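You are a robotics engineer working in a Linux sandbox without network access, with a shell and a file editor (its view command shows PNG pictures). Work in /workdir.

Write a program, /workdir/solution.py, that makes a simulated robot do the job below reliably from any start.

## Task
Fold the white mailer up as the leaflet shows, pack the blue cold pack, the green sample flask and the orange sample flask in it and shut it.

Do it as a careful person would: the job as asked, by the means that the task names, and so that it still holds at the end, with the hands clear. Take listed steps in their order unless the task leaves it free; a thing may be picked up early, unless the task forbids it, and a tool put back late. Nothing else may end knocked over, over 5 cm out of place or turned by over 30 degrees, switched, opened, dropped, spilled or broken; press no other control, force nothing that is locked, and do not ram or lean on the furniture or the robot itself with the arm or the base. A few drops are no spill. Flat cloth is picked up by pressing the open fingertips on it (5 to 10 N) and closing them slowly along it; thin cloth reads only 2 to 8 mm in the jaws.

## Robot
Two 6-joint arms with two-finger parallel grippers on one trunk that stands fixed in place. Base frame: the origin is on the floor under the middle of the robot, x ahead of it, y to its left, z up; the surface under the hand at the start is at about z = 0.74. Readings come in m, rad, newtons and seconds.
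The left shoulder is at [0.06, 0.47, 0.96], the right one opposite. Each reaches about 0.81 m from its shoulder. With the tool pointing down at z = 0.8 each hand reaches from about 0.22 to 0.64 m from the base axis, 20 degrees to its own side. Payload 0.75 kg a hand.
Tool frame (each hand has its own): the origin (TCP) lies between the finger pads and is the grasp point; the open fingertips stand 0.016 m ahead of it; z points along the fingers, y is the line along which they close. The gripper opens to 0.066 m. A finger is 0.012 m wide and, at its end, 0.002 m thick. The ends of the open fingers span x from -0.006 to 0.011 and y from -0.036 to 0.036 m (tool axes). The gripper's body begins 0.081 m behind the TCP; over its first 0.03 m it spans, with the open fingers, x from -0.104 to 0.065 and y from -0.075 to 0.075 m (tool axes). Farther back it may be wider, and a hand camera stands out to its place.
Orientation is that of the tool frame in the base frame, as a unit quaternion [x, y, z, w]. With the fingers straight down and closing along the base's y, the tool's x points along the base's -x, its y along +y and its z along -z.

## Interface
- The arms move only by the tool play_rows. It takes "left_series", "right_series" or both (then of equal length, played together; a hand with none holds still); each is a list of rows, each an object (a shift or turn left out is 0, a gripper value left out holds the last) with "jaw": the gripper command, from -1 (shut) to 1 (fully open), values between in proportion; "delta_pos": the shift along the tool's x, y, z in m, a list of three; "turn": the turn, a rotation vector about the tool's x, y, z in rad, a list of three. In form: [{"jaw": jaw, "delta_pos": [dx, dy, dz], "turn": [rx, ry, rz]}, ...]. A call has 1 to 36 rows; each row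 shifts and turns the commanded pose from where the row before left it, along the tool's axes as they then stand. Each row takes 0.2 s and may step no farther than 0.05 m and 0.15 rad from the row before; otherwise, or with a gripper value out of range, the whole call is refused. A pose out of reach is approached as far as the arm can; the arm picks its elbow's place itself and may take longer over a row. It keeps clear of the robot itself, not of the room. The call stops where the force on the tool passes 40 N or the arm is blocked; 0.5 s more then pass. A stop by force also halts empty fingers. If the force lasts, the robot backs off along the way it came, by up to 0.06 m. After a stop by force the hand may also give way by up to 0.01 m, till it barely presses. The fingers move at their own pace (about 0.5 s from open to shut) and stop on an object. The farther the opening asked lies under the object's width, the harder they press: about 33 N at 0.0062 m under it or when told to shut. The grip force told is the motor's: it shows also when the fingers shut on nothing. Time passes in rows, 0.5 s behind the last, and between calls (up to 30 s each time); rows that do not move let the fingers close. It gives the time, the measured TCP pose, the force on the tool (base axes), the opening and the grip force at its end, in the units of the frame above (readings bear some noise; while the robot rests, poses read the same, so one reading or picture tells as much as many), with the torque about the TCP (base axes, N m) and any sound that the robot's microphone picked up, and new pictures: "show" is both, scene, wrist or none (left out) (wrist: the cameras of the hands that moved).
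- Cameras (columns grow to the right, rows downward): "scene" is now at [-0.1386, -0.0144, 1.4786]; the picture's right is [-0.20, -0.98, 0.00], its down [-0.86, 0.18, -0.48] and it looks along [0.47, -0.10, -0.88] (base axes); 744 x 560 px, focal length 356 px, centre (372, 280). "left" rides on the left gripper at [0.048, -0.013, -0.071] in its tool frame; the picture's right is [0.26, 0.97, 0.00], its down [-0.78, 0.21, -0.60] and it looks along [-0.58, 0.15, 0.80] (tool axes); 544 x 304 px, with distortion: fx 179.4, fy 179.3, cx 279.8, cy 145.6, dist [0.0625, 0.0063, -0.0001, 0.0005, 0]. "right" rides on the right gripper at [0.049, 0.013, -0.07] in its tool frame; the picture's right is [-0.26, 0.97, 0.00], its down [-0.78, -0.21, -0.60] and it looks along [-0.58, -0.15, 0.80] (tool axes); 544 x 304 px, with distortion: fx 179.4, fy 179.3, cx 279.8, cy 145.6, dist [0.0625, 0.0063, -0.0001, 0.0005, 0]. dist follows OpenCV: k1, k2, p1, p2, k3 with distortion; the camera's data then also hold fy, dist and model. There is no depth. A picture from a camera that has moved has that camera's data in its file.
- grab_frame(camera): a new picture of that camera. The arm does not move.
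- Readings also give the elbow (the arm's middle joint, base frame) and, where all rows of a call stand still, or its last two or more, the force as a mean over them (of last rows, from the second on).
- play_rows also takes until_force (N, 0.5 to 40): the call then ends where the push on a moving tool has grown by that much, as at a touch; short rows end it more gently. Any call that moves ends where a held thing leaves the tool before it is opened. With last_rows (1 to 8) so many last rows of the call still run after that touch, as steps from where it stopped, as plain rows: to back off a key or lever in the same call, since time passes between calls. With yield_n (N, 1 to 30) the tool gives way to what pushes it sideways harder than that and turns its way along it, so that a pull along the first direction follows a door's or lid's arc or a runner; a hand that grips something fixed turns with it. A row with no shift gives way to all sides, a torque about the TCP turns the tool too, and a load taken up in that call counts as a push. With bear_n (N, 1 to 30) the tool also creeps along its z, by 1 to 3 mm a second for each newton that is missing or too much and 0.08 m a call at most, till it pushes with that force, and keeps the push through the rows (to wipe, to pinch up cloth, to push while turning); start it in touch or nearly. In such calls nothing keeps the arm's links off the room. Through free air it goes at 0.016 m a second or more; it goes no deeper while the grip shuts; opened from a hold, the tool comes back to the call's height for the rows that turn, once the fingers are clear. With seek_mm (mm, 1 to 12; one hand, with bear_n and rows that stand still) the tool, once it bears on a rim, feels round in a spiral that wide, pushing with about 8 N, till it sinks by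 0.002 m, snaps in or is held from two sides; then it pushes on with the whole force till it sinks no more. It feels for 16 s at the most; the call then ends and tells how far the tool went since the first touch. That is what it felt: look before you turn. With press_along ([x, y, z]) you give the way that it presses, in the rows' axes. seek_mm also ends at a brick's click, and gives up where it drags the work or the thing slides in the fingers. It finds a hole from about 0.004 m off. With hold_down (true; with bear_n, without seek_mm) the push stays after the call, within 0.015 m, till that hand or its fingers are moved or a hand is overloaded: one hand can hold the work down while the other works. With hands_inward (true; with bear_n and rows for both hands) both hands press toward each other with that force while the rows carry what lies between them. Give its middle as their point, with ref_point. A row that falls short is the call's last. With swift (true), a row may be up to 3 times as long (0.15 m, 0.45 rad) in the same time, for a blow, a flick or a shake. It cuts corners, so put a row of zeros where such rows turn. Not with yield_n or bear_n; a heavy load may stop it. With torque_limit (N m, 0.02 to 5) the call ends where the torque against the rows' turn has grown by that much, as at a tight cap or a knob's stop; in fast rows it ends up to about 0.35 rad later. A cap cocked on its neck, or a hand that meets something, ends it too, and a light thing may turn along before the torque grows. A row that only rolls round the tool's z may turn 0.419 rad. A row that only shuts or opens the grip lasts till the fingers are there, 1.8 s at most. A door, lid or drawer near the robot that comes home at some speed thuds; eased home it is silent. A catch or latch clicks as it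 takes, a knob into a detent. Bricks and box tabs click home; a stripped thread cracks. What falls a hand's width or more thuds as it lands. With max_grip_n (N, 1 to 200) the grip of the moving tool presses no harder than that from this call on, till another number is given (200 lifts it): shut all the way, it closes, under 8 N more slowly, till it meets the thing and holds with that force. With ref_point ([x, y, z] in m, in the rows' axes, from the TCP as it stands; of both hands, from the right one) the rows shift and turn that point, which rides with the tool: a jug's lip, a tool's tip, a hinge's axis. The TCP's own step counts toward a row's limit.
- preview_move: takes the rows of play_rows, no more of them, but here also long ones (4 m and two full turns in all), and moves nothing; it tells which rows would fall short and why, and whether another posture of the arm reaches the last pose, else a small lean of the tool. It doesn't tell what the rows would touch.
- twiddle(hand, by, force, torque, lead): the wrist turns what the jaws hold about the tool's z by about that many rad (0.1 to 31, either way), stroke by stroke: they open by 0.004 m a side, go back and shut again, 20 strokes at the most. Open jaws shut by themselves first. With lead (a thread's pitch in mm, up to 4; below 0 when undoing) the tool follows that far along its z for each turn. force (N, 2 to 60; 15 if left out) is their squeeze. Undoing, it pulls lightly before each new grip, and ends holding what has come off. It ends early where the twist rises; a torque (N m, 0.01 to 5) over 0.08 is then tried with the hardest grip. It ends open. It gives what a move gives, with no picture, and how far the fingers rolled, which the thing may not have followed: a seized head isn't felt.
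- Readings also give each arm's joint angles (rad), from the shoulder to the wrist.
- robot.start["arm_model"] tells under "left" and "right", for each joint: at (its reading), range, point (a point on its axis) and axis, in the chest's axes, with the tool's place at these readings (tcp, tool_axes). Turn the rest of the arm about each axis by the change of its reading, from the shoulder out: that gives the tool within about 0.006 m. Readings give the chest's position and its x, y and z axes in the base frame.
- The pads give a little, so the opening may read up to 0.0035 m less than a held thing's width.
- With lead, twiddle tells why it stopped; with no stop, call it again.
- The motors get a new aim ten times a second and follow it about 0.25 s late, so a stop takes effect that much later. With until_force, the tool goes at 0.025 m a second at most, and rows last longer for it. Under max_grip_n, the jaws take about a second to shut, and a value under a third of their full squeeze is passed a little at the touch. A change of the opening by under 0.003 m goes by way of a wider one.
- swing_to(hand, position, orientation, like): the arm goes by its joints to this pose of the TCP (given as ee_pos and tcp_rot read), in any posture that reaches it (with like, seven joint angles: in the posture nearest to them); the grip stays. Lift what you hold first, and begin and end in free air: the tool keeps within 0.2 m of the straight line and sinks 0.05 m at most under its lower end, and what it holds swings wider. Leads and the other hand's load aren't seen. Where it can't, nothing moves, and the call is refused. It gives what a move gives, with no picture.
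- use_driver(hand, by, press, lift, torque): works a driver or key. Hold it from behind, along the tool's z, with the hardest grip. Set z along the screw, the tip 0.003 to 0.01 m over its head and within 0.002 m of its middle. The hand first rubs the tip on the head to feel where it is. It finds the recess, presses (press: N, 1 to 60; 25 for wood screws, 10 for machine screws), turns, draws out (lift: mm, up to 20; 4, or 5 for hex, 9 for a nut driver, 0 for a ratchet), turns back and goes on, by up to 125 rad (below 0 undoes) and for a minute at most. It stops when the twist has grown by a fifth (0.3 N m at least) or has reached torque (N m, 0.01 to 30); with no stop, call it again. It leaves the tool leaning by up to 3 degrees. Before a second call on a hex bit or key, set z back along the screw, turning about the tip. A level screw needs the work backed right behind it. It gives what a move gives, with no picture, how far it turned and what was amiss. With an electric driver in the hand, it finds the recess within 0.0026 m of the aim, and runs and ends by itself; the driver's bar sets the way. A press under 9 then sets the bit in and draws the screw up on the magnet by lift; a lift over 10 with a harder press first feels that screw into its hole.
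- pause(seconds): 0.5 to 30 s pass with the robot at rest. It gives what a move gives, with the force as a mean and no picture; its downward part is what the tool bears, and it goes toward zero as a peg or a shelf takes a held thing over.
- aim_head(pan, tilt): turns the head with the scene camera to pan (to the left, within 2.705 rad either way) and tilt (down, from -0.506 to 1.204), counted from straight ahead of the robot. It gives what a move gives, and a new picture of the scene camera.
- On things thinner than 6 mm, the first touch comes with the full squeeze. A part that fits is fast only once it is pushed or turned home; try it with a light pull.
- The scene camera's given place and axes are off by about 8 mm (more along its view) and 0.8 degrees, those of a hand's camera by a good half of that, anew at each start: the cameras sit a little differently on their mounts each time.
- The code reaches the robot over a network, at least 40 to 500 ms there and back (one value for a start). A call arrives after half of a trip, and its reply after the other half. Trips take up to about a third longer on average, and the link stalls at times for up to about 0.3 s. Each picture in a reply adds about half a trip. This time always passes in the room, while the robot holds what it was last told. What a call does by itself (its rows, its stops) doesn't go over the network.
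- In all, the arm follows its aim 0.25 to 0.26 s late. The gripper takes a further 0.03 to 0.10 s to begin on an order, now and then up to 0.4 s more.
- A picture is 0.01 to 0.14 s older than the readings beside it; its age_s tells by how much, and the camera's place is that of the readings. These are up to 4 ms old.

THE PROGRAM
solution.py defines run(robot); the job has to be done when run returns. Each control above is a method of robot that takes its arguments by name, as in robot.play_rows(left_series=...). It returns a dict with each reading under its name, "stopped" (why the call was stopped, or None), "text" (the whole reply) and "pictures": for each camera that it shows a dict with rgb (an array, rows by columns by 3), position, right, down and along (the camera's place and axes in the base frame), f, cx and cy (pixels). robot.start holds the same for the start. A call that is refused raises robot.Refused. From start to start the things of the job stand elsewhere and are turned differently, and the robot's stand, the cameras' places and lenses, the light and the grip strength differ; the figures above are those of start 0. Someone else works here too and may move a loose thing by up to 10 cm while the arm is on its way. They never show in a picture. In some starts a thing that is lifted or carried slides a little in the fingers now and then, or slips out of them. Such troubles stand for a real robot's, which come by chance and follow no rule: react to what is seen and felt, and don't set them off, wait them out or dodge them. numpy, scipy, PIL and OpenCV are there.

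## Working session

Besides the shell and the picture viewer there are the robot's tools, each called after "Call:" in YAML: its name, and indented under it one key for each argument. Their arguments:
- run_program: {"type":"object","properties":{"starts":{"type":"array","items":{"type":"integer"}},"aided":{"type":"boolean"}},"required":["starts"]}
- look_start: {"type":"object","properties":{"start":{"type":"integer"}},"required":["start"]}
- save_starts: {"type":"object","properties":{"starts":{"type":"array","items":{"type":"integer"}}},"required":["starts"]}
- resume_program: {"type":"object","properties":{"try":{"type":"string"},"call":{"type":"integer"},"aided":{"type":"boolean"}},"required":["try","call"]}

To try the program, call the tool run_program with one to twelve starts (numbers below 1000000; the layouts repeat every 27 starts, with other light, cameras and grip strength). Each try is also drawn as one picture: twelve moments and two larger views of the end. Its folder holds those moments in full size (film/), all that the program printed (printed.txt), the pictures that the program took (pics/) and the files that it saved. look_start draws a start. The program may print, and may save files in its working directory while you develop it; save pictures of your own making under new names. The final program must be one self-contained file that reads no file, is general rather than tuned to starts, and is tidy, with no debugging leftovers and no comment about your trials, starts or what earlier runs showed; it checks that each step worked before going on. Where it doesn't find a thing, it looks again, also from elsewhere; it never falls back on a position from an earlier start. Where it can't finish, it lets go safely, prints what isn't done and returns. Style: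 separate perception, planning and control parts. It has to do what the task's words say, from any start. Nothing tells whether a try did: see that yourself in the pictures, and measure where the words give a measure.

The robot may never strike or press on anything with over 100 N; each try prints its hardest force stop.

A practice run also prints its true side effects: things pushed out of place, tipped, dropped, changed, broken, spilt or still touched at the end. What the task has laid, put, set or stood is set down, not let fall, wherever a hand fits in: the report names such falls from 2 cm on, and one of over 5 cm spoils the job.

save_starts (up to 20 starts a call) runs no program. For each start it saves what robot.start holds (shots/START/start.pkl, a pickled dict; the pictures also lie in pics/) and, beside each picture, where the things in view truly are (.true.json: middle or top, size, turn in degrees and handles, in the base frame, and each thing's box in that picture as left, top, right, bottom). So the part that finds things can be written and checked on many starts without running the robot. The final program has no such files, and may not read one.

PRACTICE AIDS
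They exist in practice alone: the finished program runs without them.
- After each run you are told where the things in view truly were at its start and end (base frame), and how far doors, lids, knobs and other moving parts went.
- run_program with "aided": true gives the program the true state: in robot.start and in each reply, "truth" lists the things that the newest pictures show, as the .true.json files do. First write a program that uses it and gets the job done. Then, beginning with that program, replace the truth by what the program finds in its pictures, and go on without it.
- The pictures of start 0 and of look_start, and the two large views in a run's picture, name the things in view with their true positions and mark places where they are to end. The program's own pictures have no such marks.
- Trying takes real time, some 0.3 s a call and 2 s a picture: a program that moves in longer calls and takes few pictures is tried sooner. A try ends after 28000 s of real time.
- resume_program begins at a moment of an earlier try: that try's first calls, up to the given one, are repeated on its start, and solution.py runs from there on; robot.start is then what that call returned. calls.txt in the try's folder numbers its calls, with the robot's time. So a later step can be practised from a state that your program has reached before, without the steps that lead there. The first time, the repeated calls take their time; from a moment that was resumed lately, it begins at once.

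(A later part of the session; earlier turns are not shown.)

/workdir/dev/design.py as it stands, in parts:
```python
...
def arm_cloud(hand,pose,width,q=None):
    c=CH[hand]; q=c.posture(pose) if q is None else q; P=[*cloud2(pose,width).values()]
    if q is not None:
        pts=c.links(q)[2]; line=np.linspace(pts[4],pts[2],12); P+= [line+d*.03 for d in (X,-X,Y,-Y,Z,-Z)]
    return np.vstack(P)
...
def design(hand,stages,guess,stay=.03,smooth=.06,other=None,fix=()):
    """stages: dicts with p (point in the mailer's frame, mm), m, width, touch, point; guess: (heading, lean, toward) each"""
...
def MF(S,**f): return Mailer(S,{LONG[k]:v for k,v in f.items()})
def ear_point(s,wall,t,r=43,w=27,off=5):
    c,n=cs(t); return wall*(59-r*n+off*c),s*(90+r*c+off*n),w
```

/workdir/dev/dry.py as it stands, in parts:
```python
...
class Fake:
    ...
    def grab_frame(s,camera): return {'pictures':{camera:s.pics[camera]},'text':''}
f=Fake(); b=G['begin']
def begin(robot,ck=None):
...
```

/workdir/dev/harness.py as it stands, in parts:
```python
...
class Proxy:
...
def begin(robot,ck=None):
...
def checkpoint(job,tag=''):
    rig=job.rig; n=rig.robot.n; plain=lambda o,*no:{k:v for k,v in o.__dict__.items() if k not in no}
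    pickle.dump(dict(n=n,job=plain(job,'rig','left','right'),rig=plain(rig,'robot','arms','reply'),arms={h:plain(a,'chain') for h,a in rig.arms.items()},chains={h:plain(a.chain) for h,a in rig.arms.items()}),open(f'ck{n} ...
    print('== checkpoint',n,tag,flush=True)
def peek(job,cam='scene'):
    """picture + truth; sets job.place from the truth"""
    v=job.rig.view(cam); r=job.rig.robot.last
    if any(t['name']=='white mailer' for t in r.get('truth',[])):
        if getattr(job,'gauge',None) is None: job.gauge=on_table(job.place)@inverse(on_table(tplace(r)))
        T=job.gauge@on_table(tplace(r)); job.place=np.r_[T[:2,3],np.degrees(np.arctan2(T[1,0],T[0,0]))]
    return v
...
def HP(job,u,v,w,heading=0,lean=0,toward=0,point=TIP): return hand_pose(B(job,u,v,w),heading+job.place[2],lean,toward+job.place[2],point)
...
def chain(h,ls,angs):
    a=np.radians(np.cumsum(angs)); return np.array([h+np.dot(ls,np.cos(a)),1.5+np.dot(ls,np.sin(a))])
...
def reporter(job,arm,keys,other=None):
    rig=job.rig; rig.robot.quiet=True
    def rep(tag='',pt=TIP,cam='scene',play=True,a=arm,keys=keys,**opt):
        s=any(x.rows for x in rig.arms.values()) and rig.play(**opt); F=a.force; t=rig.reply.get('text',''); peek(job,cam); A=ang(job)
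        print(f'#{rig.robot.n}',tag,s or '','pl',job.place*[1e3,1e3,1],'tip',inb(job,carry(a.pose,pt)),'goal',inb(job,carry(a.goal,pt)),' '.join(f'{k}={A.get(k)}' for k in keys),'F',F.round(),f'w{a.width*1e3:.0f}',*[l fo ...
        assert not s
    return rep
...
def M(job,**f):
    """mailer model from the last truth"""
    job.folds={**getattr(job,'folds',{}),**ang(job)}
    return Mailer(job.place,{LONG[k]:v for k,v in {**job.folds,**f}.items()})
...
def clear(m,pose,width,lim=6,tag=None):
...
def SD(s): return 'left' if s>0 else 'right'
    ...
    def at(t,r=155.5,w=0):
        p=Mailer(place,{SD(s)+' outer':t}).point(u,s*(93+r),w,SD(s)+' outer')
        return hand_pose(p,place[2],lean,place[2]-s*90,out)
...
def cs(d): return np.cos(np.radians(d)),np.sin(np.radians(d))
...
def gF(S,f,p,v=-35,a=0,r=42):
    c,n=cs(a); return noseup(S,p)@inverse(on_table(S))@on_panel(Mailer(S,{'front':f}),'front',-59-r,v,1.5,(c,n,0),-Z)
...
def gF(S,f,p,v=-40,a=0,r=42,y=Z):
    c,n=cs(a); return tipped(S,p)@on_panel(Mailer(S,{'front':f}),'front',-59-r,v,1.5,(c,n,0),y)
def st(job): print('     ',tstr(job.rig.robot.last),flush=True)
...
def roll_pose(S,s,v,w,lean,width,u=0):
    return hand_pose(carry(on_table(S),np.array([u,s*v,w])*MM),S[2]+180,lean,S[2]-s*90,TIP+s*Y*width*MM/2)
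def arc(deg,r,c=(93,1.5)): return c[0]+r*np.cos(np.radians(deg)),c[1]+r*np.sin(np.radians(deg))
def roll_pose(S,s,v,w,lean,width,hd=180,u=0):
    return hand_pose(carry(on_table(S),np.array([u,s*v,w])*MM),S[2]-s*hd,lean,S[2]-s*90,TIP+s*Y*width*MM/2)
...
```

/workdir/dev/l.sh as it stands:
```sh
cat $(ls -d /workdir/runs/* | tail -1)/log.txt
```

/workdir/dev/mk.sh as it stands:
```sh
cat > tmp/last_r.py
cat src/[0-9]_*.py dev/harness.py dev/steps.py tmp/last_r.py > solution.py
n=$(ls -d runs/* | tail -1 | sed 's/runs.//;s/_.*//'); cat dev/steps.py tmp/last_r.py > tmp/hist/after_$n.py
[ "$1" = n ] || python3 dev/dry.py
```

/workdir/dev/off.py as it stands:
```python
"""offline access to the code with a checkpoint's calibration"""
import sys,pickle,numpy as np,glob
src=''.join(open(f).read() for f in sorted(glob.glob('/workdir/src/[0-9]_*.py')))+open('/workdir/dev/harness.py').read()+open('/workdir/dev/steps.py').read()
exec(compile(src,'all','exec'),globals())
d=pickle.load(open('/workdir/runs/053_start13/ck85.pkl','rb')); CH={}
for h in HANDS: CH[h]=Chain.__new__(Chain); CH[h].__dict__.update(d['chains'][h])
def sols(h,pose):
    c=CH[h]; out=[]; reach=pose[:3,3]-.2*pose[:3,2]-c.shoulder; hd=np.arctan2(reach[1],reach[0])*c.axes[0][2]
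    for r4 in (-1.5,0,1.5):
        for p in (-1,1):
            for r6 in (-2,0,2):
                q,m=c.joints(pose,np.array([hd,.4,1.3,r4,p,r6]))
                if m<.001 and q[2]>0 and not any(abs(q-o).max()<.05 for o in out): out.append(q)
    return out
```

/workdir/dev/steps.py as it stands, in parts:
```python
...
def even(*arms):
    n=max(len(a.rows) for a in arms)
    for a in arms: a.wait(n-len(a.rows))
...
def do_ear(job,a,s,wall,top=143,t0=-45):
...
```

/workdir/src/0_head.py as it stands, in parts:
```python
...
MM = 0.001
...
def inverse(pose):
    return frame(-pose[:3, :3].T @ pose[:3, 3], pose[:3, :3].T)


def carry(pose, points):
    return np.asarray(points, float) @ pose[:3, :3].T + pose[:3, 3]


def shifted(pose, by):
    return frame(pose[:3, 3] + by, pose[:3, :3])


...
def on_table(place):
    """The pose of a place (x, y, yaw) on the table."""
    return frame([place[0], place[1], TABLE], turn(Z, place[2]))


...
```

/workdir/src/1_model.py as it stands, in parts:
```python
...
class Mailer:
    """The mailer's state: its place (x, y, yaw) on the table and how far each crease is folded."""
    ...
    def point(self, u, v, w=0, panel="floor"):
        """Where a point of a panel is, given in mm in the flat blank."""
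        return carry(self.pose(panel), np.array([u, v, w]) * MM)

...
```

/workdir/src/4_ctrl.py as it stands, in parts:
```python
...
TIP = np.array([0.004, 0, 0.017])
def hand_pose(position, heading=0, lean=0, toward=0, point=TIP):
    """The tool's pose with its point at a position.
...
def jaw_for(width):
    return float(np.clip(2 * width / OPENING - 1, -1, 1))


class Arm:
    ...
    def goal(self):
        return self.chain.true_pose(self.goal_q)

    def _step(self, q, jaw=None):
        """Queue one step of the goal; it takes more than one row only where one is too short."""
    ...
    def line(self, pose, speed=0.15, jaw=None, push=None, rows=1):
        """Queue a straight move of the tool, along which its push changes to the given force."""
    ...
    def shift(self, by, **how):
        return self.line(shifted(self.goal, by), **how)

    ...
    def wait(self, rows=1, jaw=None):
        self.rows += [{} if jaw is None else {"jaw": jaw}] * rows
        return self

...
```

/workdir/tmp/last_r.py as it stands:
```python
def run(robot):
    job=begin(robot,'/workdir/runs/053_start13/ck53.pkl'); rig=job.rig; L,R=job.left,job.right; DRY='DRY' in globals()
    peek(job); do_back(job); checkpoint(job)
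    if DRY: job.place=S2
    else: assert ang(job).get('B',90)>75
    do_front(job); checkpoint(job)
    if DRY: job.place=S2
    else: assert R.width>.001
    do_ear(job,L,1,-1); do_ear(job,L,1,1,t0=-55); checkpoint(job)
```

```bash
cd /workdir; cat >> dev/steps.py <<'E'
def ear2(job,s,wall,t,base=None,r=43,w=27):
    pl=job.place if base is None else base; c,n=cs(t); p=carry(on_table(pl),np.array([wall*(59-r*n+5*c),s*(90+r*c+5*n),w])*MM)
    lean=50 if wall>0 else np.interp(t,(60,140),(32,38))
    return hand_pose(p,pl[2]-s*(95 if wall>0 else 90),lean,pl[2]-s*(np.interp(t,(0,50),(96,90)) if wall>0 else 90))
def nudge(job,a,s):
    rep=reporter(job,a,('F','B','lid',SD(s)[0].upper()+'w')); at=lambda u,v,w: HP(job,u,s*v,w,-s*95,45,-s*95)
    a.line(at(40,185,110)).line(at(95,185,130)).line(at(95,125,135)).line(at(35,125,135),.08); rep('nudge')
    a.line(at(45,185,130)); rep('nudged'); st(job)
S3=np.array([.305,-.115,0])
def do_roll(job,a,s,b,slide=None):
    k=SD(s)[0].upper(); rep=reporter(job,a,(k+'o',k+'t',k+'i',k+'Fe',k+'Be','F','B')); DRY='DRY' in globals()
    def go(*pts,speed=.08,tag=None):
        for v,w,lean,width,hd in pts: a.line(roll_pose(job.place,s,v,w,lean,width,hd),speed,jaw=jaw_for(width*MM))
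        rep(tag or (round(v),round(w))); clear(M(job),a.pose,a.width,1,tag='')
    go((275,70,45,0,90),(262,12,48,0,90),speed=.15)
    go((232,14,48,0,90),(222,26,46,0,90))
    go((200,42,42,0,90))
    go((*arc(30,100),42,0,105))
    go((*arc(50,100),38,0,130))
    go((*arc(70,100),32,0,155))
    if slide is not None:
        T=on_table(slide)@inverse(on_table(job.place)); b.shift(O,push=O); a.wait(1); a.line(T@a.goal,.06); b.line(T@b.goal,.06); even(a,b); b.shift(O,push=-8*Z)
        if DRY: job.place=slide
        rep('slid'); st(job)
    checkpoint(job)
    go((*arc(88,102),26,20,175)); go((*arc(102,104),20,45,180))
    for p in ((50,100,16,62),(39,84,16,64),(41,62,14,60),(50,45,8,48)): go((*p,180))
E
cat > tmp/r.py <<'E'
def run(robot):
    job=begin(robot,'/workdir/runs/064_start13/ck107.pkl'); rig=job.rig; L,R=job.left,job.right; DRY='DRY' in globals()
    peek(job)
    do_ear(job,L,1,-1,top=148); do_ear(job,L,1,1,top=140,t0=-55); nudge(job,L,1); checkpoint(job)
    do_roll(job,L,1,R,S3); checkpoint(job)
    rep=reporter(job,L,('Lo','Lt','Li','F','B'))
    L.line(roll_pose(job.place,1,64,38,3,34),.05,jaw=jaw_for(.034)); rep('in')
    L.line(HP(job,0,90,38,180,0,0),rows=5,jaw=-1); rep('shut'); st(job)
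    L.wait(5); rep('wait',cam='left'); rep('wait')
E
sh dev/mk.sh < tmp/r.py
```

```text
dry ok, sim s 47
```

Call:
resume_program:
  try: "064_start13"
  call: 107
  aided: true

```text
start 13: the program ran to its end; ended at 212 s after 58 calls; force stops 0; side effects: sample box front is still touched; sample box left front ear is still touched; picture: runs/065_start13/film.png
truly, at the start (base frame, m): white mailer middle [0.295, -0.243, 0.741], turned -92.0 degrees; blue cold pack middle [0.355, 0.093, 0.748], turned 11.0 degrees; white mailer inside top [0.299, -0.243, 0.743], turned -92.0 degrees; green sample flask middle [0.508, -0.024, 0.749], turned -65.0 degrees; orange sample flask middle [0.545, -0.453, 0.749], turned -124.0 degrees; white mailer right back ear middle [0.386, -0.362, 0.741], turned to 0.0 degrees (shut 90.0, open 0.0); white mailer right lid wing middle [0.482, -0.359, 0.741], turned to 0.0 degrees (shut 90.0, open 0.0); white mailer left inner wall middle [0.303, -0.031, 0.741], turned to 0.0 degrees (shut 90.0, open 0.0); white mailer left wall top middle [0.301, -0.071, 0.741], turned to 0.0 degrees (shut 90.0, open 0.0); white mailer left outer wall middle [0.3, -0.112, 0.741], turned to -0.0 degrees (shut 90.0, open 0.0); white mailer right wall top middle [0.289, -0.414, 0.741], turned to 0.0 degrees (shut 90.0, open 0.0); white mailer right outer wall middle [0.291, -0.374, 0.741], turned to -0.0 degrees (shut 90.0, open 0.0); white mailer right inner wall middle [0.288, -0.455, 0.741], turned to 0.0 degrees (shut 90.0, open 0.0); white mailer back wall middle [0.392, -0.246, 0.741], turned to -0.0 degrees (shut 90.0, open 0.0); white mailer lid middle [0.487, -0.249, 0.741], turned to -0.0 degrees (shut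 90.0, open 0.0); white mailer left front ear middle [0.204, -0.123, 0.741], turned to -0.0 degrees (shut 90.0, open 0.0)
truly, at the end (base frame, m): white mailer middle [0.307, -0.099, 0.748], turned -91.0 degrees; blue cold pack middle [0.355, 0.093, 0.748], turned 11.0 degrees; white mailer inside top [0.311, -0.099, 0.749], turned -91.0 degrees; orange sample flask middle [0.54, -0.388, 0.749], turned -125.0 degrees; white mailer left front ear middle [0.277, -0.008, 0.79], turned to 87.7 degrees (shut 90.0, open 0.0); white mailer left back ear middle [0.351, 0.003, 0.788], turned to 58.6 degrees (shut 90.0, open 0.0); white mailer right front ear middle [0.246, -0.215, 0.783], turned to 0.4 degrees (shut 90.0, open 0.0); white mailer left outer wall middle [0.31, 0.032, 0.756], turned to 5.4 degrees (shut 90.0, open 0.0); white mailer front wall middle [0.248, -0.099, 0.788], turned to 87.5 degrees (shut 90.0, open 0.0); white mailer left wall top middle [0.311, 0.072, 0.762], turned to -0.9 degrees (shut 90.0, open 0.0); white mailer right outer wall middle [0.304, -0.229, 0.744], turned to 2.2 degrees (shut 90.0, open 0.0); white mailer left inner wall middle [0.313, 0.101, 0.789], turned to 40.3 degrees (shut 90.0, open 0.0); white mailer back wall middle [0.371, -0.101, 0.782], turned to 84.8 degrees (shut 90.0, open 0.0); white mailer right wall top middle [0.303, -0.27, 0.745], turned to 0.7 degrees (shut 90.0, open 0.0); white mailer right back ear middle [0.38, -0.215, 0.775], turned to -26.5 degrees (shut 90.0, open 0.0); white mailer lid middle [0.386, -0.105, 0.876], turned to -1.4 degrees (shut 90.0, open 0.0)
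truly, parts that move: white mailer right back ear turns from 90 (shut) to 0 (open) degrees: 0 at the start, -69.5 to 0 on the way, -26.5 at the end; white mailer right lid wing turns from 90 (shut) to 0 (open) degrees: 0 at the start, -3.6 to 0.7 on the way, -1 at the end; white mailer left inner wall turns from 90 (shut) to 0 (open) degrees: 0 at the start, 0 to 75.8 on the way, 40.3 at the end; white mailer left wall top turns from 90 (shut) to 0 (open) degrees: 0 at the start, -0.9 to 14.2 on the way, -0.9 at the end; white mailer left outer wall turns from 90 (shut) to 0 (open) degrees: -0 at the start, -0.1 to 16.5 on the way, 5.4 at the end; white mailer right wall top turns from 90 (shut) to 0 (open) degrees: 0 at the start, -0.1 to 0.7 on the way, 0.7 at the end; white mailer right outer wall turns from 90 (shut) to 0 (open) degrees: -0 at the start, -1 to 2.4 on the way, 2.2 at the end; white mailer right inner wall turns from 90 (shut) to 0 (open) degrees: 0 at the start, -0.1 to 0 on the way, -0.1 at the end
```

```bash
cd /workdir; sh dev/l.sh | cut -c1-220
```

```text
#108 t0 grab scene base [0.33, -0.192, 0.742] yaw 4 tilt 0 | F=90 B=86 LBe=-25 RBe=-30 Lo=1 Li=21 
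#110 start  pl [ 334.9 -191.2    4.1] tip [-90.4 119.1  29.4] goal [-91.8 118.2  27. ] LFe=-1.3 F=90.0 B=86.2 lid=None F [-3. 10.  2.] w0
#112 20  pl [ 334.7 -191.6    3.5] tip [-57.4 132.2  28.4] goal [-49.  133.1  27. ] LFe=21.4 F=90.6 B=86.2 lid=None F [-8.  8.  3.] w0
   clear 20 f+/left front ear -0
#114 100  pl [ 334.9 -192.     3.5] tip [-14.5  92.3  27.2] goal [-15.6  89.1  27. ] LFe=94.4 F=90.6 B=86.2 lid=None F [-5. 11.  4.] w0
   clear 100 f+/left front ear 0; f-/left front ear -0
#116 148  pl [ 334.5 -192.2    3.8] tip [-24.3  61.8  27.7] goal [-30.9  58.1  27. ] LFe=142.4 F=90.5 B=86.2 lid=None F [-6. 14.  4.] w0
   clear 148 f-/left front ear -1
#118 rest  pl [ 334.1 -192.2    4.1] tip [-12.4 172.7  77.8] goal [-11.5 173.8  77. ] LFe=73.9 F=90.3 B=86.2 lid=None F [  5. -10.  -4.] w0
      base [0.329, -0.194, 0.741] yaw 4 tilt 0 | F=90 B=86 LFe=74 LBe=-25 Li=20
#120 start  pl [ 334.1 -192.2    4.1] tip [ 95.7 110.9  28.9] goal [ 97.1 110.6  27. ] LBe=-24.3 F=90.4 B=86.3 lid=None F [-9.  9.  5.] w0
#122 20  pl [ 333.9 -192.     4.2] tip [ 50.  132.3  25.6] goal [ 49.5 131.8  27. ] LBe=16.8 F=90.4 B=92.8 lid=None F [ 9. -8. -8.] w0
   clear 20 f+/left back ear 2; f-/left back ear -1
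#124 100  pl [ 332.9 -191.5    4.6] tip [29.7 92.1 27.3] goal [17.8 86.4 27. ] LBe=97.1 F=90.8 B=92.3 lid=None F [-4. 12.  3.] w0
   clear 100 f+/left back ear 0; f+/left wing -1; f-/left back ear 1; mount/left wing 2
#126 140  pl [ 344.5 -201.8   -3.1] tip [21.2 81.3 27.7] goal [ 8.9 72.2 27. ] LBe=112.1 F=90.7 B=92.4 lid=None F [-7. 15.  6.] w0
   clear 140 f+/left back ear 0; f-/left back ear 1; rail/left wing 1
#128 rest  pl [ 337.5 -196.4    2.5] tip [  5.8 175.4  77.9] goal [  5.9 176.5  77. ] LBe=58.7 F=90.7 B=92.0 lid=None F [ 5. -9. -4.] w0
      base [0.332, -0.198, 0.741] yaw 2 tilt 0 | F=91 B=92 LFe=74 LBe=59 Li=20
#130 nudge  pl [ 334.8 -194.6    4.3] tip [ 47.2 125.1 134.6] goal [ 41.5 121.8 135. ] F=91.7 B=92.7 lid=2.6 Lw=10.9 F [ 10. -11.  -2.] w0
#132 nudged  pl [ 333.8 -194.3    4.9] tip [ 47.5 184.4 130.4] goal [ 47.7 184.3 130. ] F=90.9 B=91.4 lid=None Lw=0.5 F [ 8. -8. -4.] w0
      base [0.328, -0.196, 0.741] yaw 5 tilt 0 | F=91 B=91 LBe=59 RBe=-30 Li=20 Lw=0 Rw=-1
== checkpoint 132 
#134 (262, 12)  pl [ 333.9 -194.2    4.8] tip [ -1.3 261.2  15.4] goal [ -0.6 261.9  12. ] Lo=0.0 Lt=0.1 Li=20.5 LFe=None LBe=None F=90.8 B=91.4 F [-3.  6.  5.] w0
   clear  
#136 (222, 26)  pl [ 336.5 -196.6    3.2] tip [  2.  232.7  28.9] goal [ -8.4 224.5  26. ] Lo=-0.0 Lt=2.4 Li=34.1 LFe=73.7 LBe=58.7 F=90.8 B=91.2 F [-3. 12. -0.] w0
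   clear  f+/left inner -0; f-/left inner -0
#138 (200, 42)  pl [ 337.7 -198.2    2.2] tip [ -2.8 201.5  49.4] goal [ -4.8 201.6  42. ] Lo=5.9 Lt=9.5 Li=48.7 LFe=73.7 LBe=58.7 F=90.8 B=89.3 F [-5.  8.  3.] w0
   clear  f+/left inner -0; f-/left inner -1
#140 (180, 51)  pl [ 337.9 -198.     2.3] tip [  2.3 183.3  51.6] goal [  0.2 179.4  51.5] Lo=12.4 Lt=13.4 Li=56.2 LFe=74.3 LBe=59.0 F=89.4 B=85.6 F [-5.  9.  3.] w0
   clear  f+/left inner 0; f-/left inner 1
#142 (157, 78)  pl [ 338.3 -197.6    2.3] tip [  1.7 162.3  73.7] goal [ -0.5 156.9  78.1] Lo=16.5 Lt=12.7 Li=75.8 LFe=75.0 LBe=59.1 F=88.5 B=83.1 F [ 1.  3. -7.] w0
   clear  f+/left inner -1; f-/left inner 0
#144 (127, 95)  pl [ 337.5 -197.4    2.5] tip [ -0.7 128.2  96. ] goal [  1.3 127.   95.5] Lo=1.0 Lt=-0.9 Li=40.5 LFe=73.9 LBe=58.7 F=89.7 B=82.9 F [-4.  7.  2.] w0
   clear  
#146 slid  pl [312.4 -97.9  -1.2] tip [-10.  108.8  96.9] goal [ -8.4 109.7  95.5] Lo=3.8 Lt=-0.9 Li=40.3 LFe=73.9 LBe=58.7 F=88.2 B=84.8 F [ 6. -9. -3.] w0
      base [0.307, -0.1, 0.749] yaw -1 tilt 4 | F=88 B=85 LFe=74 LBe=59 Lo=4 Lt=-1 Li=40 Ro=2 Rt=1 Lw=0
== checkpoint 146 
#148 (97, 103)  pl [312.4 -97.9  -1.2] tip [ -1.6 106.7 100.4] goal [ -0.9 105.5  99.1] Lo=4.0 Lt=-0.9 Li=40.3 LFe=73.9 LBe=58.6 F=88.2 B=84.8 F [-6.  8.  2.] w20
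   clear  
#150 (71, 103)  pl [312.6 -97.7  -1.4] tip [-2.3 93.7 97. ] goal [-0.6 92.3 95.5] Lo=4.0 Lt=-0.9 Li=40.3 LFe=73.9 LBe=58.6 F=88.2 B=None F [-5. 10.  2.] w45
   clear  
#152 (50, 100)  pl [312.6 -97.5  -1.4] tip [-1.8 80.5 93. ] goal [ 0.  79.6 91.5] Lo=4.1 Lt=-0.9 Li=None LFe=73.9 LBe=58.6 F=88.2 B=84.8 F [-5. 10.  0.] w62
   clear  
#154 (39, 84)  pl [312.6 -97.5  -1.4] tip [-0.  71.4 76.3] goal [-0.  69.8 75.2] Lo=4.1 Lt=-0.9 Li=None LFe=76.7 LBe=58.6 F=88.2 B=84.8 F [-6. 10.  2.] w62
   clear  
#156 (41, 62)  pl [312.6 -97.5  -1.4] tip [ 0.3 71.5 56.2] goal [-0.  70.1 54.7] Lo=4.3 Lt=-0.9 Li=40.3 LFe=78.3 LBe=58.6 F=88.2 B=84.8 F [-5. 11.  2.] w60
   clear  f-/left front ear 0
#158 (50, 45)  pl [312.6 -97.3  -1.3] tip [-0.1 74.1 42.8] goal [ 0.2 73.6 41.7] Lo=4.3 Lt=-0.9 Li=40.3 LFe=81.5 LBe=58.6 F=88.2 B=84.8 F [-5. 11.  1.] w48
   clear  f-/left front ear -1
== checkpoint 158 
#160 in  pl [312.6 -97.3  -1.3] tip [ 0.2 81.6 38.5] goal [-0.  81.  37.1] Lo=4.3 Lt=-0.9 Li=40.3 F=88.2 B=84.8 F [-6. 12.  1.] w34
#162 shut  pl [312.4 -96.9  -1.2] tip [-0.1 90.5 38.2] goal [ 0.3 89.6 38. ] Lo=5.3 Lt=-0.9 Li=40.3 F=87.5 B=84.8 F [-4. 11. -0.] w2
      base [0.307, -0.099, 0.748] yaw -1 tilt 4 | F=88 B=85 LFe=87 LBe=59 Lo=5 Lt=-1 Li=40 Ro=2 Rt=1 Lw=0
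#164 wait  pl [312.4 -96.9  -1.2] tip [-0.1 90.4 38.1] goal [ 0.3 89.6 38. ] Lo=5.4 Lt=-0.9 Li=40.3 F=87.5 B=84.8 F [-2.  5.  2.] w2
#165 wait  pl [312.4 -96.9  -1.2] tip [-0.1 90.4 38.1] goal [ 0.3 89.6 38. ] Lo=5.4 Lt=-0.9 Li=40.3 F=87.5 B=84.8 F [-2.  5.  2.] w2
```

```bash
cd /workdir; cat > tmp/e.py <<'E'
exec(open('/workdir/dev/design.py').read())
S=np.array([.34,-.185,0]); oth=arm_cloud('right',gF(S,90,0,-58,20,y=-Z),0)
ts=(30,50,65,80,100,120,142)
st=[dict(tag=t,p=ear_point(1,1,t,45),m=MF(S,F=90,B=92,LFe=max(72,t-20),LBe=max(t,-25),Li=21),touch=('left back ear','left front ear')) for t in ts]
design('left',st,[(-92,48,-92),(-85,42,-85),(-75,35,-75),(-60,29,-60),(-42,32,-42),(-32,35,-32),(-28,36,-28)],other=oth,stay=.06,smooth=.02)
print('stroke 1')
low=TIP+Y*.033
st=[dict(tag=t,p=(0,*arc(t+3,r)) if t else (0,186,6),m=MF(S,F=90,B=92,LFe=max(72,t+20) if t<70 else 90,LBe=max(72,t+20) if t<70 else 90,Lo=t,Lt=5,Li=li),touch=('left inner','left top','left outer'),point=low,width=.066) for t,r,li in ((0,90,40),(20,88,25),(45,86,21),(70,82,21),(90,76,15))]
design('left',st,[(0,45,-90)]*5,other=oth)
E
python3 tmp/e.py
```

```text
30 [ 41. 131.  27.] [-84.  49. -82.] q [ 0.88  0.8   1.55  1.57  0.42 -1.99] f/left back ear -1; mount/left wing 10; cube/left inner 12
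50 [ 28. 123.  27.] [-91.  43. -81.] q [ 0.93  0.8   1.49  1.14  0.38 -1.64] 
65 [ 20. 114.  27.] [-58.  39. -66.] q [ 1.04  0.79  1.48  0.33  0.23 -0.27] q5 14; f/left back ear -5; mount/left wing 2
80 [ 16. 103.  27.] [-63.  37. -51.] q [ 1.12  0.82  1.38 -0.43  0.35  0.39] q5 21; f/left front ear -2; f/left back ear -1; rail/left wing 13
100 [14. 87. 27.] [-38.  48. -25.] q [ 1.27  0.94  1.24 -1.1   0.68  1.42] rail/front 8; f/left front ear -6; rail/left front ear 9
120 [18. 72. 27.] [-46.  38. -44.] q [ 1.17  0.92  1.18 -0.54  0.5   0.79] rail/front 8; mount/lid 1; mount/flap 2; f/left front ear -5; rail/left front ear 11; rail/left wing 9; mount/left wing 11
142 [27. 58. 27.] [-33.  30. -30.] q [ 1.19  1.13  0.7  -0.37  0.95  0.76] lim 6; cube/front 2; mount/lid -0; mount/flap -1; cube/left front ear 6; f/left back ear -1; rail/left wing 4; mount/left wing 13
stroke 1
0 [  0 186   6] [  32.   43. -102.] q [0.8  0.81 1.5  1.14 0.71 0.49] f/left inner -1
20 [  0. 174.  36.] [  6.  53. -97.] q [ 0.81  0.72  1.65  1.5   0.68 -0.29] 
45 [  0. 151.  65.] [  5.  51. -96.] q [ 0.86  0.68  1.56  1.33  0.64 -0.09] 
70 [  0. 117.  80.] [  4.  50. -95.] q [0.91 0.72 1.42 1.16 0.62 0.12] 
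90 [ 0. 89. 77.] [-16.  48. -83.] q [ 1.03  0.72  1.41  0.98  0.38 -0.07] 
```

```bash
cd /workdir; cat > tmp/e.py <<'E'
exec(open('/workdir/dev/design.py').read())
S=np.array([.34,-.185,0]); oth=arm_cloud('right',gF(S,90,0,-58,20,y=-Z),0)
ts=(-50,0,30,55,80,100,120,142)
for W,fe in ((.044,0),(.03,72)):
  st=[dict(tag=t,p=ear_point(1,1,t,45,27,4),m=MF(S,F=90,B=92,LFe=fe and max(72,t-10),LBe=max(t,-25),Li=21),touch=('left back ear','left front ear'),width=W,point=TIP+Y*W/2) for t in ts]
  design('left',st,[(-95,47,-95)]*3+[(-100,44,-88),(-115,36,-80),(-125,30,-65),(-135,28,-50),(-140,26,-45)],other=oth,stay=.06,smooth=.04)
E
python3 tmp/e.py
```

```text
-50 [ 96. 116.  27.] [-101.   47.  -91.] q [ 0.81  0.93  1.25  1.13  0.62 -1.8 ] mount/left wing 4
0 [ 63. 135.  27.] [-94.  48. -97.] q [ 0.81  0.86  1.4   1.26  0.68 -1.79] mount/left wing 10; cube/left inner 13
30 [ 40. 131.  27.] [-98.  46. -94.] q [ 0.87  0.81  1.5   1.28  0.57 -1.88] 
55 [ 24. 119.  27.] [-99.  45. -90.] q [ 0.93  0.8   1.52  1.28  0.47 -1.89] 
80 [ 15. 102.  27.] [-116.   39.  -79.] q [ 1.03  0.8   1.47  0.8   0.32 -1.7 ] q5 19; f/left front ear -7; rail/left wing 4
100 [14. 86. 27.] [-125.   28.  -51.] q [ 1.15  0.88  1.24 -0.21  0.58 -0.86] f/left front ear -4; f/left outer 2
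120 [18. 71. 27.] [-134.   25.  -46.] q [ 1.16  0.96  1.05 -0.21  0.75 -1.05] rail/lid 13; f/left front ear -1; rail/left front ear 10; f/left back ear -2
142 [28. 57. 27.] [-143.   24.  -29.] q [ 1.19  1.1   0.75 -0.3   0.99 -1.17] lim 7; rail/front 10; f/left front ear -7; rail/left front ear 4; f/left back ear -3; cube/left wing 10
-50 [ 96. 116.  27.] [-91.  48. -98.] q [ 0.78  0.99  1.12  1.06  0.76 -1.51] 
0 [ 63. 135.  27.] [-96.  48. -95.] q [ 0.81  0.86  1.4   1.24  0.64 -1.83] mount/left wing 10; cube/left inner 12
30 [ 40. 131.  27.] [-101.   45.  -92.] q [ 0.87  0.82  1.48  1.24  0.54 -1.9 ] 
55 [ 24. 119.  27.] [-100.   44.  -89.] q [ 0.93  0.8   1.5   1.25  0.47 -1.88] 
80 [ 15. 102.  27.] [-74.  50. -82.] q [ 0.98  0.81  1.53  1.65  0.35 -1.81] q5 21; f/left front ear -2
100 [14. 86. 27.] [-125.   31.  -49.] q [ 1.16  0.88  1.25 -0.3   0.54 -0.79] 
120 [18. 71. 27.] [-135.   27.  -44.] q [ 1.17  0.96  1.05 -0.26  0.72 -1.03] rail/lid 13; f/left front ear -1
142 [28. 57. 27.] [-144.   37.  -43.] q [ 1.18  0.96  1.13 -0.54  0.52 -0.91] 
```

```bash
cd /workdir; cat > tmp/e.py <<'E'
exec(open('/workdir/dev/design.py').read())
S=np.array([.34,-.185,0]); oth=arm_cloud('right',gF(S,90,0,-58,20,y=-Z),0)
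ts=(35,55,80,100,120,145)
st=[dict(tag=t,p=ear_point(1,1,t,43,np.interp(t,(55,100),(42,30)),5),m=MF(S,F=90,B=92,LFe=max(72,t-10),LBe=max(t,-25),Li=21),touch=('left back ear','left front ear')) for t in ts]
design('left',st,[(-155,27,-38)]*6,other=oth,stay=.1,smooth=.04)
design('left',st,[(-155,28,-36)]*6,other=oth,stay=10)
E
python3 tmp/e.py
```

```text
35 [ 38. 128.  42.] [-165.   35.  -55.] q [ 1.05  0.75  1.44 -0.14  0.35 -1.71] q5 21; f/left back ear -1; rail/left wing 13
55 [ 27. 119.  42.] [-150.   32.  -44.] q [ 1.12  0.79  1.34 -0.38  0.52 -1.22] 
80 [ 18. 102.  35.] [-143.   31.  -37.] q [ 1.17  0.87  1.21 -0.44  0.65 -1.02] 
100 [16. 87. 30.] [-170.   30.  -40.] q [ 1.17  0.91  1.14 -0.37  0.66 -1.55] 
120 [19. 73. 30.] [-157.   36.  -43.] q [ 1.18  0.92  1.16 -0.49  0.55 -1.2 ] 
145 [30. 58. 30.] [-151.   38.  -34.] q [ 1.21  1.02  0.97 -0.59  0.69 -1.05] rail/left front ear 12; cube/left wing 12; plate 19
35 [ 38. 128.  42.] [-155.   28.  -36.] q [ 1.11  0.83  1.25 -0.35  0.67 -1.36] f/left back ear -4; rail/left wing 6; cube/left wing 6
55 [ 27. 119.  42.] [-155.   28.  -36.] q [ 1.13  0.84  1.23 -0.36  0.69 -1.33] f/left back ear -4; cube/left wing 2
80 [ 18. 102.  35.] [-155.   28.  -36.] q [ 1.16  0.89  1.15 -0.36  0.72 -1.31] f/left front ear -3; f/left back ear -4; cube/left wing 9
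100 [16. 87. 30.] [-155.   28.  -36.] q [ 1.18  0.95  1.05 -0.35  0.77 -1.32] f/left front ear -7; f/left back ear -2; cube/left wing 11
120 [19. 73. 30.] [-155.   28.  -36.] q [ 1.18  1.01  0.93 -0.33  0.83 -1.35] f/left front ear -5; cube/left wing 8
145 [30. 58. 30.] [-155.   28.  -36.] q [ 1.17  1.11  0.73 -0.3   0.92 -1.4 ] lim 7; cube/lid 5; f/left back ear -6; cube/left wing 0
```

```bash
cd /workdir; cat >> dev/steps.py <<'E'
def ear_point(s,wall,t,r=43,w=27,off=5):
    c,n=cs(t); return wall*(59-r*n+off*c),s*(90+r*c+off*n),w
def ear_stroke(job,a,s,wall,ts,ori,ws=((0,100),(27,27)),back=()):
    key=SD(s)[0].upper()+'FB'[wall>0]+'e'; rep=reporter(job,a,(key,'F','B','lid')); pl=job.place.copy(); out=on_table(pl)[:3,1]*s
    def f(t,r=43): h,l,to=ori(t); return hand_pose(carry(on_table(pl),np.array(ear_point(s,wall,t,r,np.interp(t,*ws)))*MM),pl[2]+s*h,l,pl[2]+s*to)
    a.line(shifted(f(ts[0]),.04*Z+.06*out),jaw=-1).line(f(ts[0])); rep('start')
    for t0,t in zip(ts,ts[1:]):
        for tt in np.linspace(t0,t,int((t-t0)/14)+2)[1:]: a.line(f(tt),.08)
        rep(t); clear(M(job),a.pose,0,2,tag=t)
    for t in back: a.line(f(t,48))
    a.shift(.04*Z+.06*out); rep('rest'); st(job)
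def do_ears(job,a,s):
    ear_stroke(job,a,s,-1,(-35,90,158),lambda t:(-90,np.interp(t,(60,140),(32,38)),-90),back=(120,80))
    ear_stroke(job,a,s,1,(-55,20,98),lambda t:(-95,49,np.interp(t,(0,50),(-96,-90))),back=(60,))
    ear_stroke(job,a,s,1,(25,100,152),lambda t:(-158,34,-42),((55,100),(42,30)),back=(120,80))
def wall_grip(S,s,o,t,r=45): return hand_pose(Mailer(S,{SD(s)+' outer':o,SD(s)+' top':t*.2,SD(s)+' inner':t*.8}).point(0,s*(175+r),1.5,SD(s)+' inner'),S[2],90-t-o,S[2]-s*90)
def raise_wall(job,a,s):
    k=SD(s)[0].upper(); rep=reporter(job,a,(k+'o',k+'t',k+'i',k+'Fe',k+'Be','F','B')); low=TIP+s*Y*.033; pl=job.place.copy()
    a.line(HP(job,0,s*275,70,0,40,-s*90,low),jaw=1).line(HP(job,0,s*260,12,0,42,-s*90,low)).line(wall_grip(pl,s,0,45),.08); rep('in')
    a.wait(4,jaw=-1); rep('shut',max_grip_n=10); o0,t0=0,45
    for o,t in ((20,40),(40,30),(60,15),(85,-5)):
        for x in (.25,.5,.75,1): a.line(wall_grip(pl,s,o0+x*(o-o0),t0+x*(t-t0)),.08)
        o0,t0=o,t; rep(o); clear(M(job),a.pose,a.width,2,tag='')
    a.wait(1,jaw=jaw_for(.03)).shift(-.045*a.goal[:3,2]); rep('off',max_grip_n=200); st(job)
def do_roll(job,a,s,b,slide=None):
    k=SD(s)[0].upper(); rep=reporter(job,a,(k+'o',k+'t',k+'i',k+'Fe',k+'Be','F','B')); DRY='DRY' in globals()
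    def go(*pts,speed=.08,tag=None):
        for v,w,lean,width,hd in pts: a.line(roll_pose(job.place,s,v,w,lean,width,hd),speed,jaw=jaw_for(width*MM))
        rep(tag or (round(v),round(w))); clear(M(job),a.pose,a.width,1,tag='')
    go((210,150,35,0,130),(205,95,35,0,140),speed=.15)
    go((*arc(55,104),34,0,150))
    go((*arc(72,102),30,0,165))
    if slide is not None:
        T=on_table(slide)@inverse(on_table(job.place)); F=b.push; b.shift(O,push=F*.4); a.wait(1); a.line(T@a.goal,.06); b.line(T@b.goal,.06); even(a,b); b.shift(O,push=F)
        if DRY: job.place=slide
        rep('slid'); st(job)
    checkpoint(job)
    go((*arc(88,102),26,20,175)); go((*arc(102,104),20,45,180))
    for p in ((50,100,16,62),(39,84,16,64),(41,62,14,60),(50,45,8,48)): go((*p,180))
def nudge(job,a,s):
    rep=reporter(job,a,('F','B','lid',SD(s)[0].upper()+'w')); at=lambda u,v,w: HP(job,u,s*v,w,-s*95,45,-s*95)
    a.line(at(40,185,170),jaw=-1).line(at(95,185,160)).line(at(95,125,140)).line(at(35,125,140),.08); rep('nudge')
    a.line(at(50,175,165)); rep('nudged'); st(job)
E
cat > tmp/r.py <<'E'
def run(robot):
    job=begin(robot,'/workdir/runs/064_start13/ck107.pkl'); rig=job.rig; L,R=job.left,job.right; DRY='DRY' in globals()
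    peek(job)
    do_ears(job,L,1); checkpoint(job)
    raise_wall(job,L,1); nudge(job,L,1); checkpoint(job)
    do_roll(job,L,1,R,S3+[0,-.01,0]); checkpoint(job)
    rep=reporter(job,L,('Lo','Lt','Li','F','B'))
    L.line(roll_pose(job.place,1,64,38,3,34),.05,jaw=jaw_for(.034)); rep('in')
    L.line(HP(job,0,90,38,180,0,0),rows=5,jaw=-1); rep('shut'); st(job)
    L.wait(5); rep('wait',cam='left'); rep('wait')
E
python3 - <<'E'
s=open('/workdir/src/4_ctrl.py').read()
print('q5' in s)
s=open('/workdir/dev/dry.py').read()
if 'singular' not in s:
    s=s.replace("f=Fake();","""_step=G['Arm']._step
def step(a,q,jaw=None):
    lim=min((q-a.chain.limits[:,0]).min(),(a.chain.limits[:,1]-q).min())
    if abs(q[4])<.28 or lim<.08: print('  ! singular/limit',a.hand,'call',f.job.rig.robot.n+1,q.round(2).tolist(),file=out)
    _step(a,q,jaw)
G['Arm']._step=step
f=Fake();""")
    open('/workdir/dev/dry.py','w').write(s)
E
sh dev/mk.sh < tmp/r.py
```

```text
False
dry ok, sim s 65
```

Call:
resume_program:
  try: "064_start13"
  call: 107
  aided: true

```text
start 13: the program ran to its end; ended at 238 s after 70 calls; force stops 0; side effects: sample box front is still touched; sample box left front ear is still touched; picture: runs/066_start13/film.png
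truly, at the start (base frame, m): white mailer middle [0.295, -0.243, 0.741], turned -92.0 degrees; blue cold pack middle [0.355, 0.093, 0.748], turned 11.0 degrees; white mailer inside top [0.299, -0.243, 0.743], turned -92.0 degrees; green sample flask middle [0.508, -0.024, 0.749], turned -65.0 degrees; orange sample flask middle [0.545, -0.453, 0.749], turned -124.0 degrees; white mailer right back ear middle [0.386, -0.362, 0.741], turned to 0.0 degrees (shut 90.0, open 0.0); white mailer right lid wing middle [0.482, -0.359, 0.741], turned to 0.0 degrees (shut 90.0, open 0.0); white mailer left inner wall middle [0.303, -0.031, 0.741], turned to 0.0 degrees (shut 90.0, open 0.0); white mailer left wall top middle [0.301, -0.071, 0.741], turned to 0.0 degrees (shut 90.0, open 0.0); white mailer left outer wall middle [0.3, -0.112, 0.741], turned to -0.0 degrees (shut 90.0, open 0.0); white mailer right wall top middle [0.289, -0.414, 0.741], turned to 0.0 degrees (shut 90.0, open 0.0); white mailer right outer wall middle [0.291, -0.374, 0.741], turned to -0.0 degrees (shut 90.0, open 0.0); white mailer right inner wall middle [0.288, -0.455, 0.741], turned to 0.0 degrees (shut 90.0, open 0.0); white mailer back wall middle [0.392, -0.246, 0.741], turned to -0.0 degrees (shut 90.0, open 0.0); white mailer lid middle [0.487, -0.249, 0.741], turned to -0.0 degrees (shut 90.0, open 0.0); white mailer left front ear middle [0.204, -0.123, 0.741], turned to -0.0 degrees (shut 90.0, open 0.0)
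truly, at the end (base frame, m): white mailer middle [0.308, -0.125, 0.741], turned -92.0 degrees; blue cold pack middle [0.315, 0.128, 0.748], turned 24.0 degrees; white mailer inside top [0.312, -0.125, 0.743], turned -92.0 degrees; orange sample flask middle [0.54, -0.388, 0.749], turned -125.0 degrees; white mailer left front ear middle [0.279, -0.034, 0.778], turned to 88.7 degrees (shut 90.0, open 0.0); white mailer left back ear middle [0.349, -0.029, 0.779], turned to 73.3 degrees (shut 90.0, open 0.0); white mailer right front ear middle [0.244, -0.239, 0.778], turned to 0.3 degrees (shut 90.0, open 0.0); white mailer left outer wall middle [0.314, 0.002, 0.757], turned to 23.7 degrees (shut 90.0, open 0.0); white mailer front wall middle [0.249, -0.123, 0.779], turned to 89.5 degrees (shut 90.0, open 0.0); white mailer left wall top middle [0.315, 0.04, 0.773], turned to 1.0 degrees (shut 90.0, open 0.0); white mailer right outer wall middle [0.303, -0.256, 0.742], turned to 0.6 degrees (shut 90.0, open 0.0); white mailer left inner wall middle [0.316, 0.069, 0.801], turned to 20.5 degrees (shut 90.0, open 0.0); white mailer back wall middle [0.37, -0.128, 0.779], turned to 85.6 degrees (shut 90.0, open 0.0); white mailer right wall top middle [0.301, -0.297, 0.742], turned to 0.1 degrees (shut 90.0, open 0.0); white mailer lid middle [0.382, -0.128, 0.873], turned to -4.8 degrees (shut 90.0, open 0.0); white mailer right back ear middle [0.378, -0.241, 0.777], turned to -29.0 degrees (shut 90.0, open 0.0)
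truly, parts that move: white mailer right back ear turns from 90 (shut) to 0 (open) degrees: 0 at the start, -30.5 to 0 on the way, -29 at the end; white mailer right lid wing turns from 90 (shut) to 0 (open) degrees: 0 at the start, -1 to 0 on the way, -1 at the end; white mailer left inner wall turns from 90 (shut) to 0 (open) degrees: 0 at the start, 0 to 32.1 on the way, 20.5 at the end; white mailer left wall top turns from 90 (shut) to 0 (open) degrees: 0 at the start, -4.1 to 8 on the way, 1 at the end; white mailer left outer wall turns from 90 (shut) to 0 (open) degrees: -0 at the start, -0 to 78.5 on the way, 23.7 at the end; white mailer right wall top turns from 90 (shut) to 0 (open) degrees: 0 at the start, -0.1 to 0.1 on the way, 0.1 at the end; white mailer right outer wall turns from 90 (shut) to 0 (open) degrees: -0 at the start, -0.1 to 2.3 on the way, 0.6 at the end; white mailer right inner wall turns from 90 (shut) to 0 (open) degrees: 0 at the start, 0 to 0 on the way, 0 at the end
```

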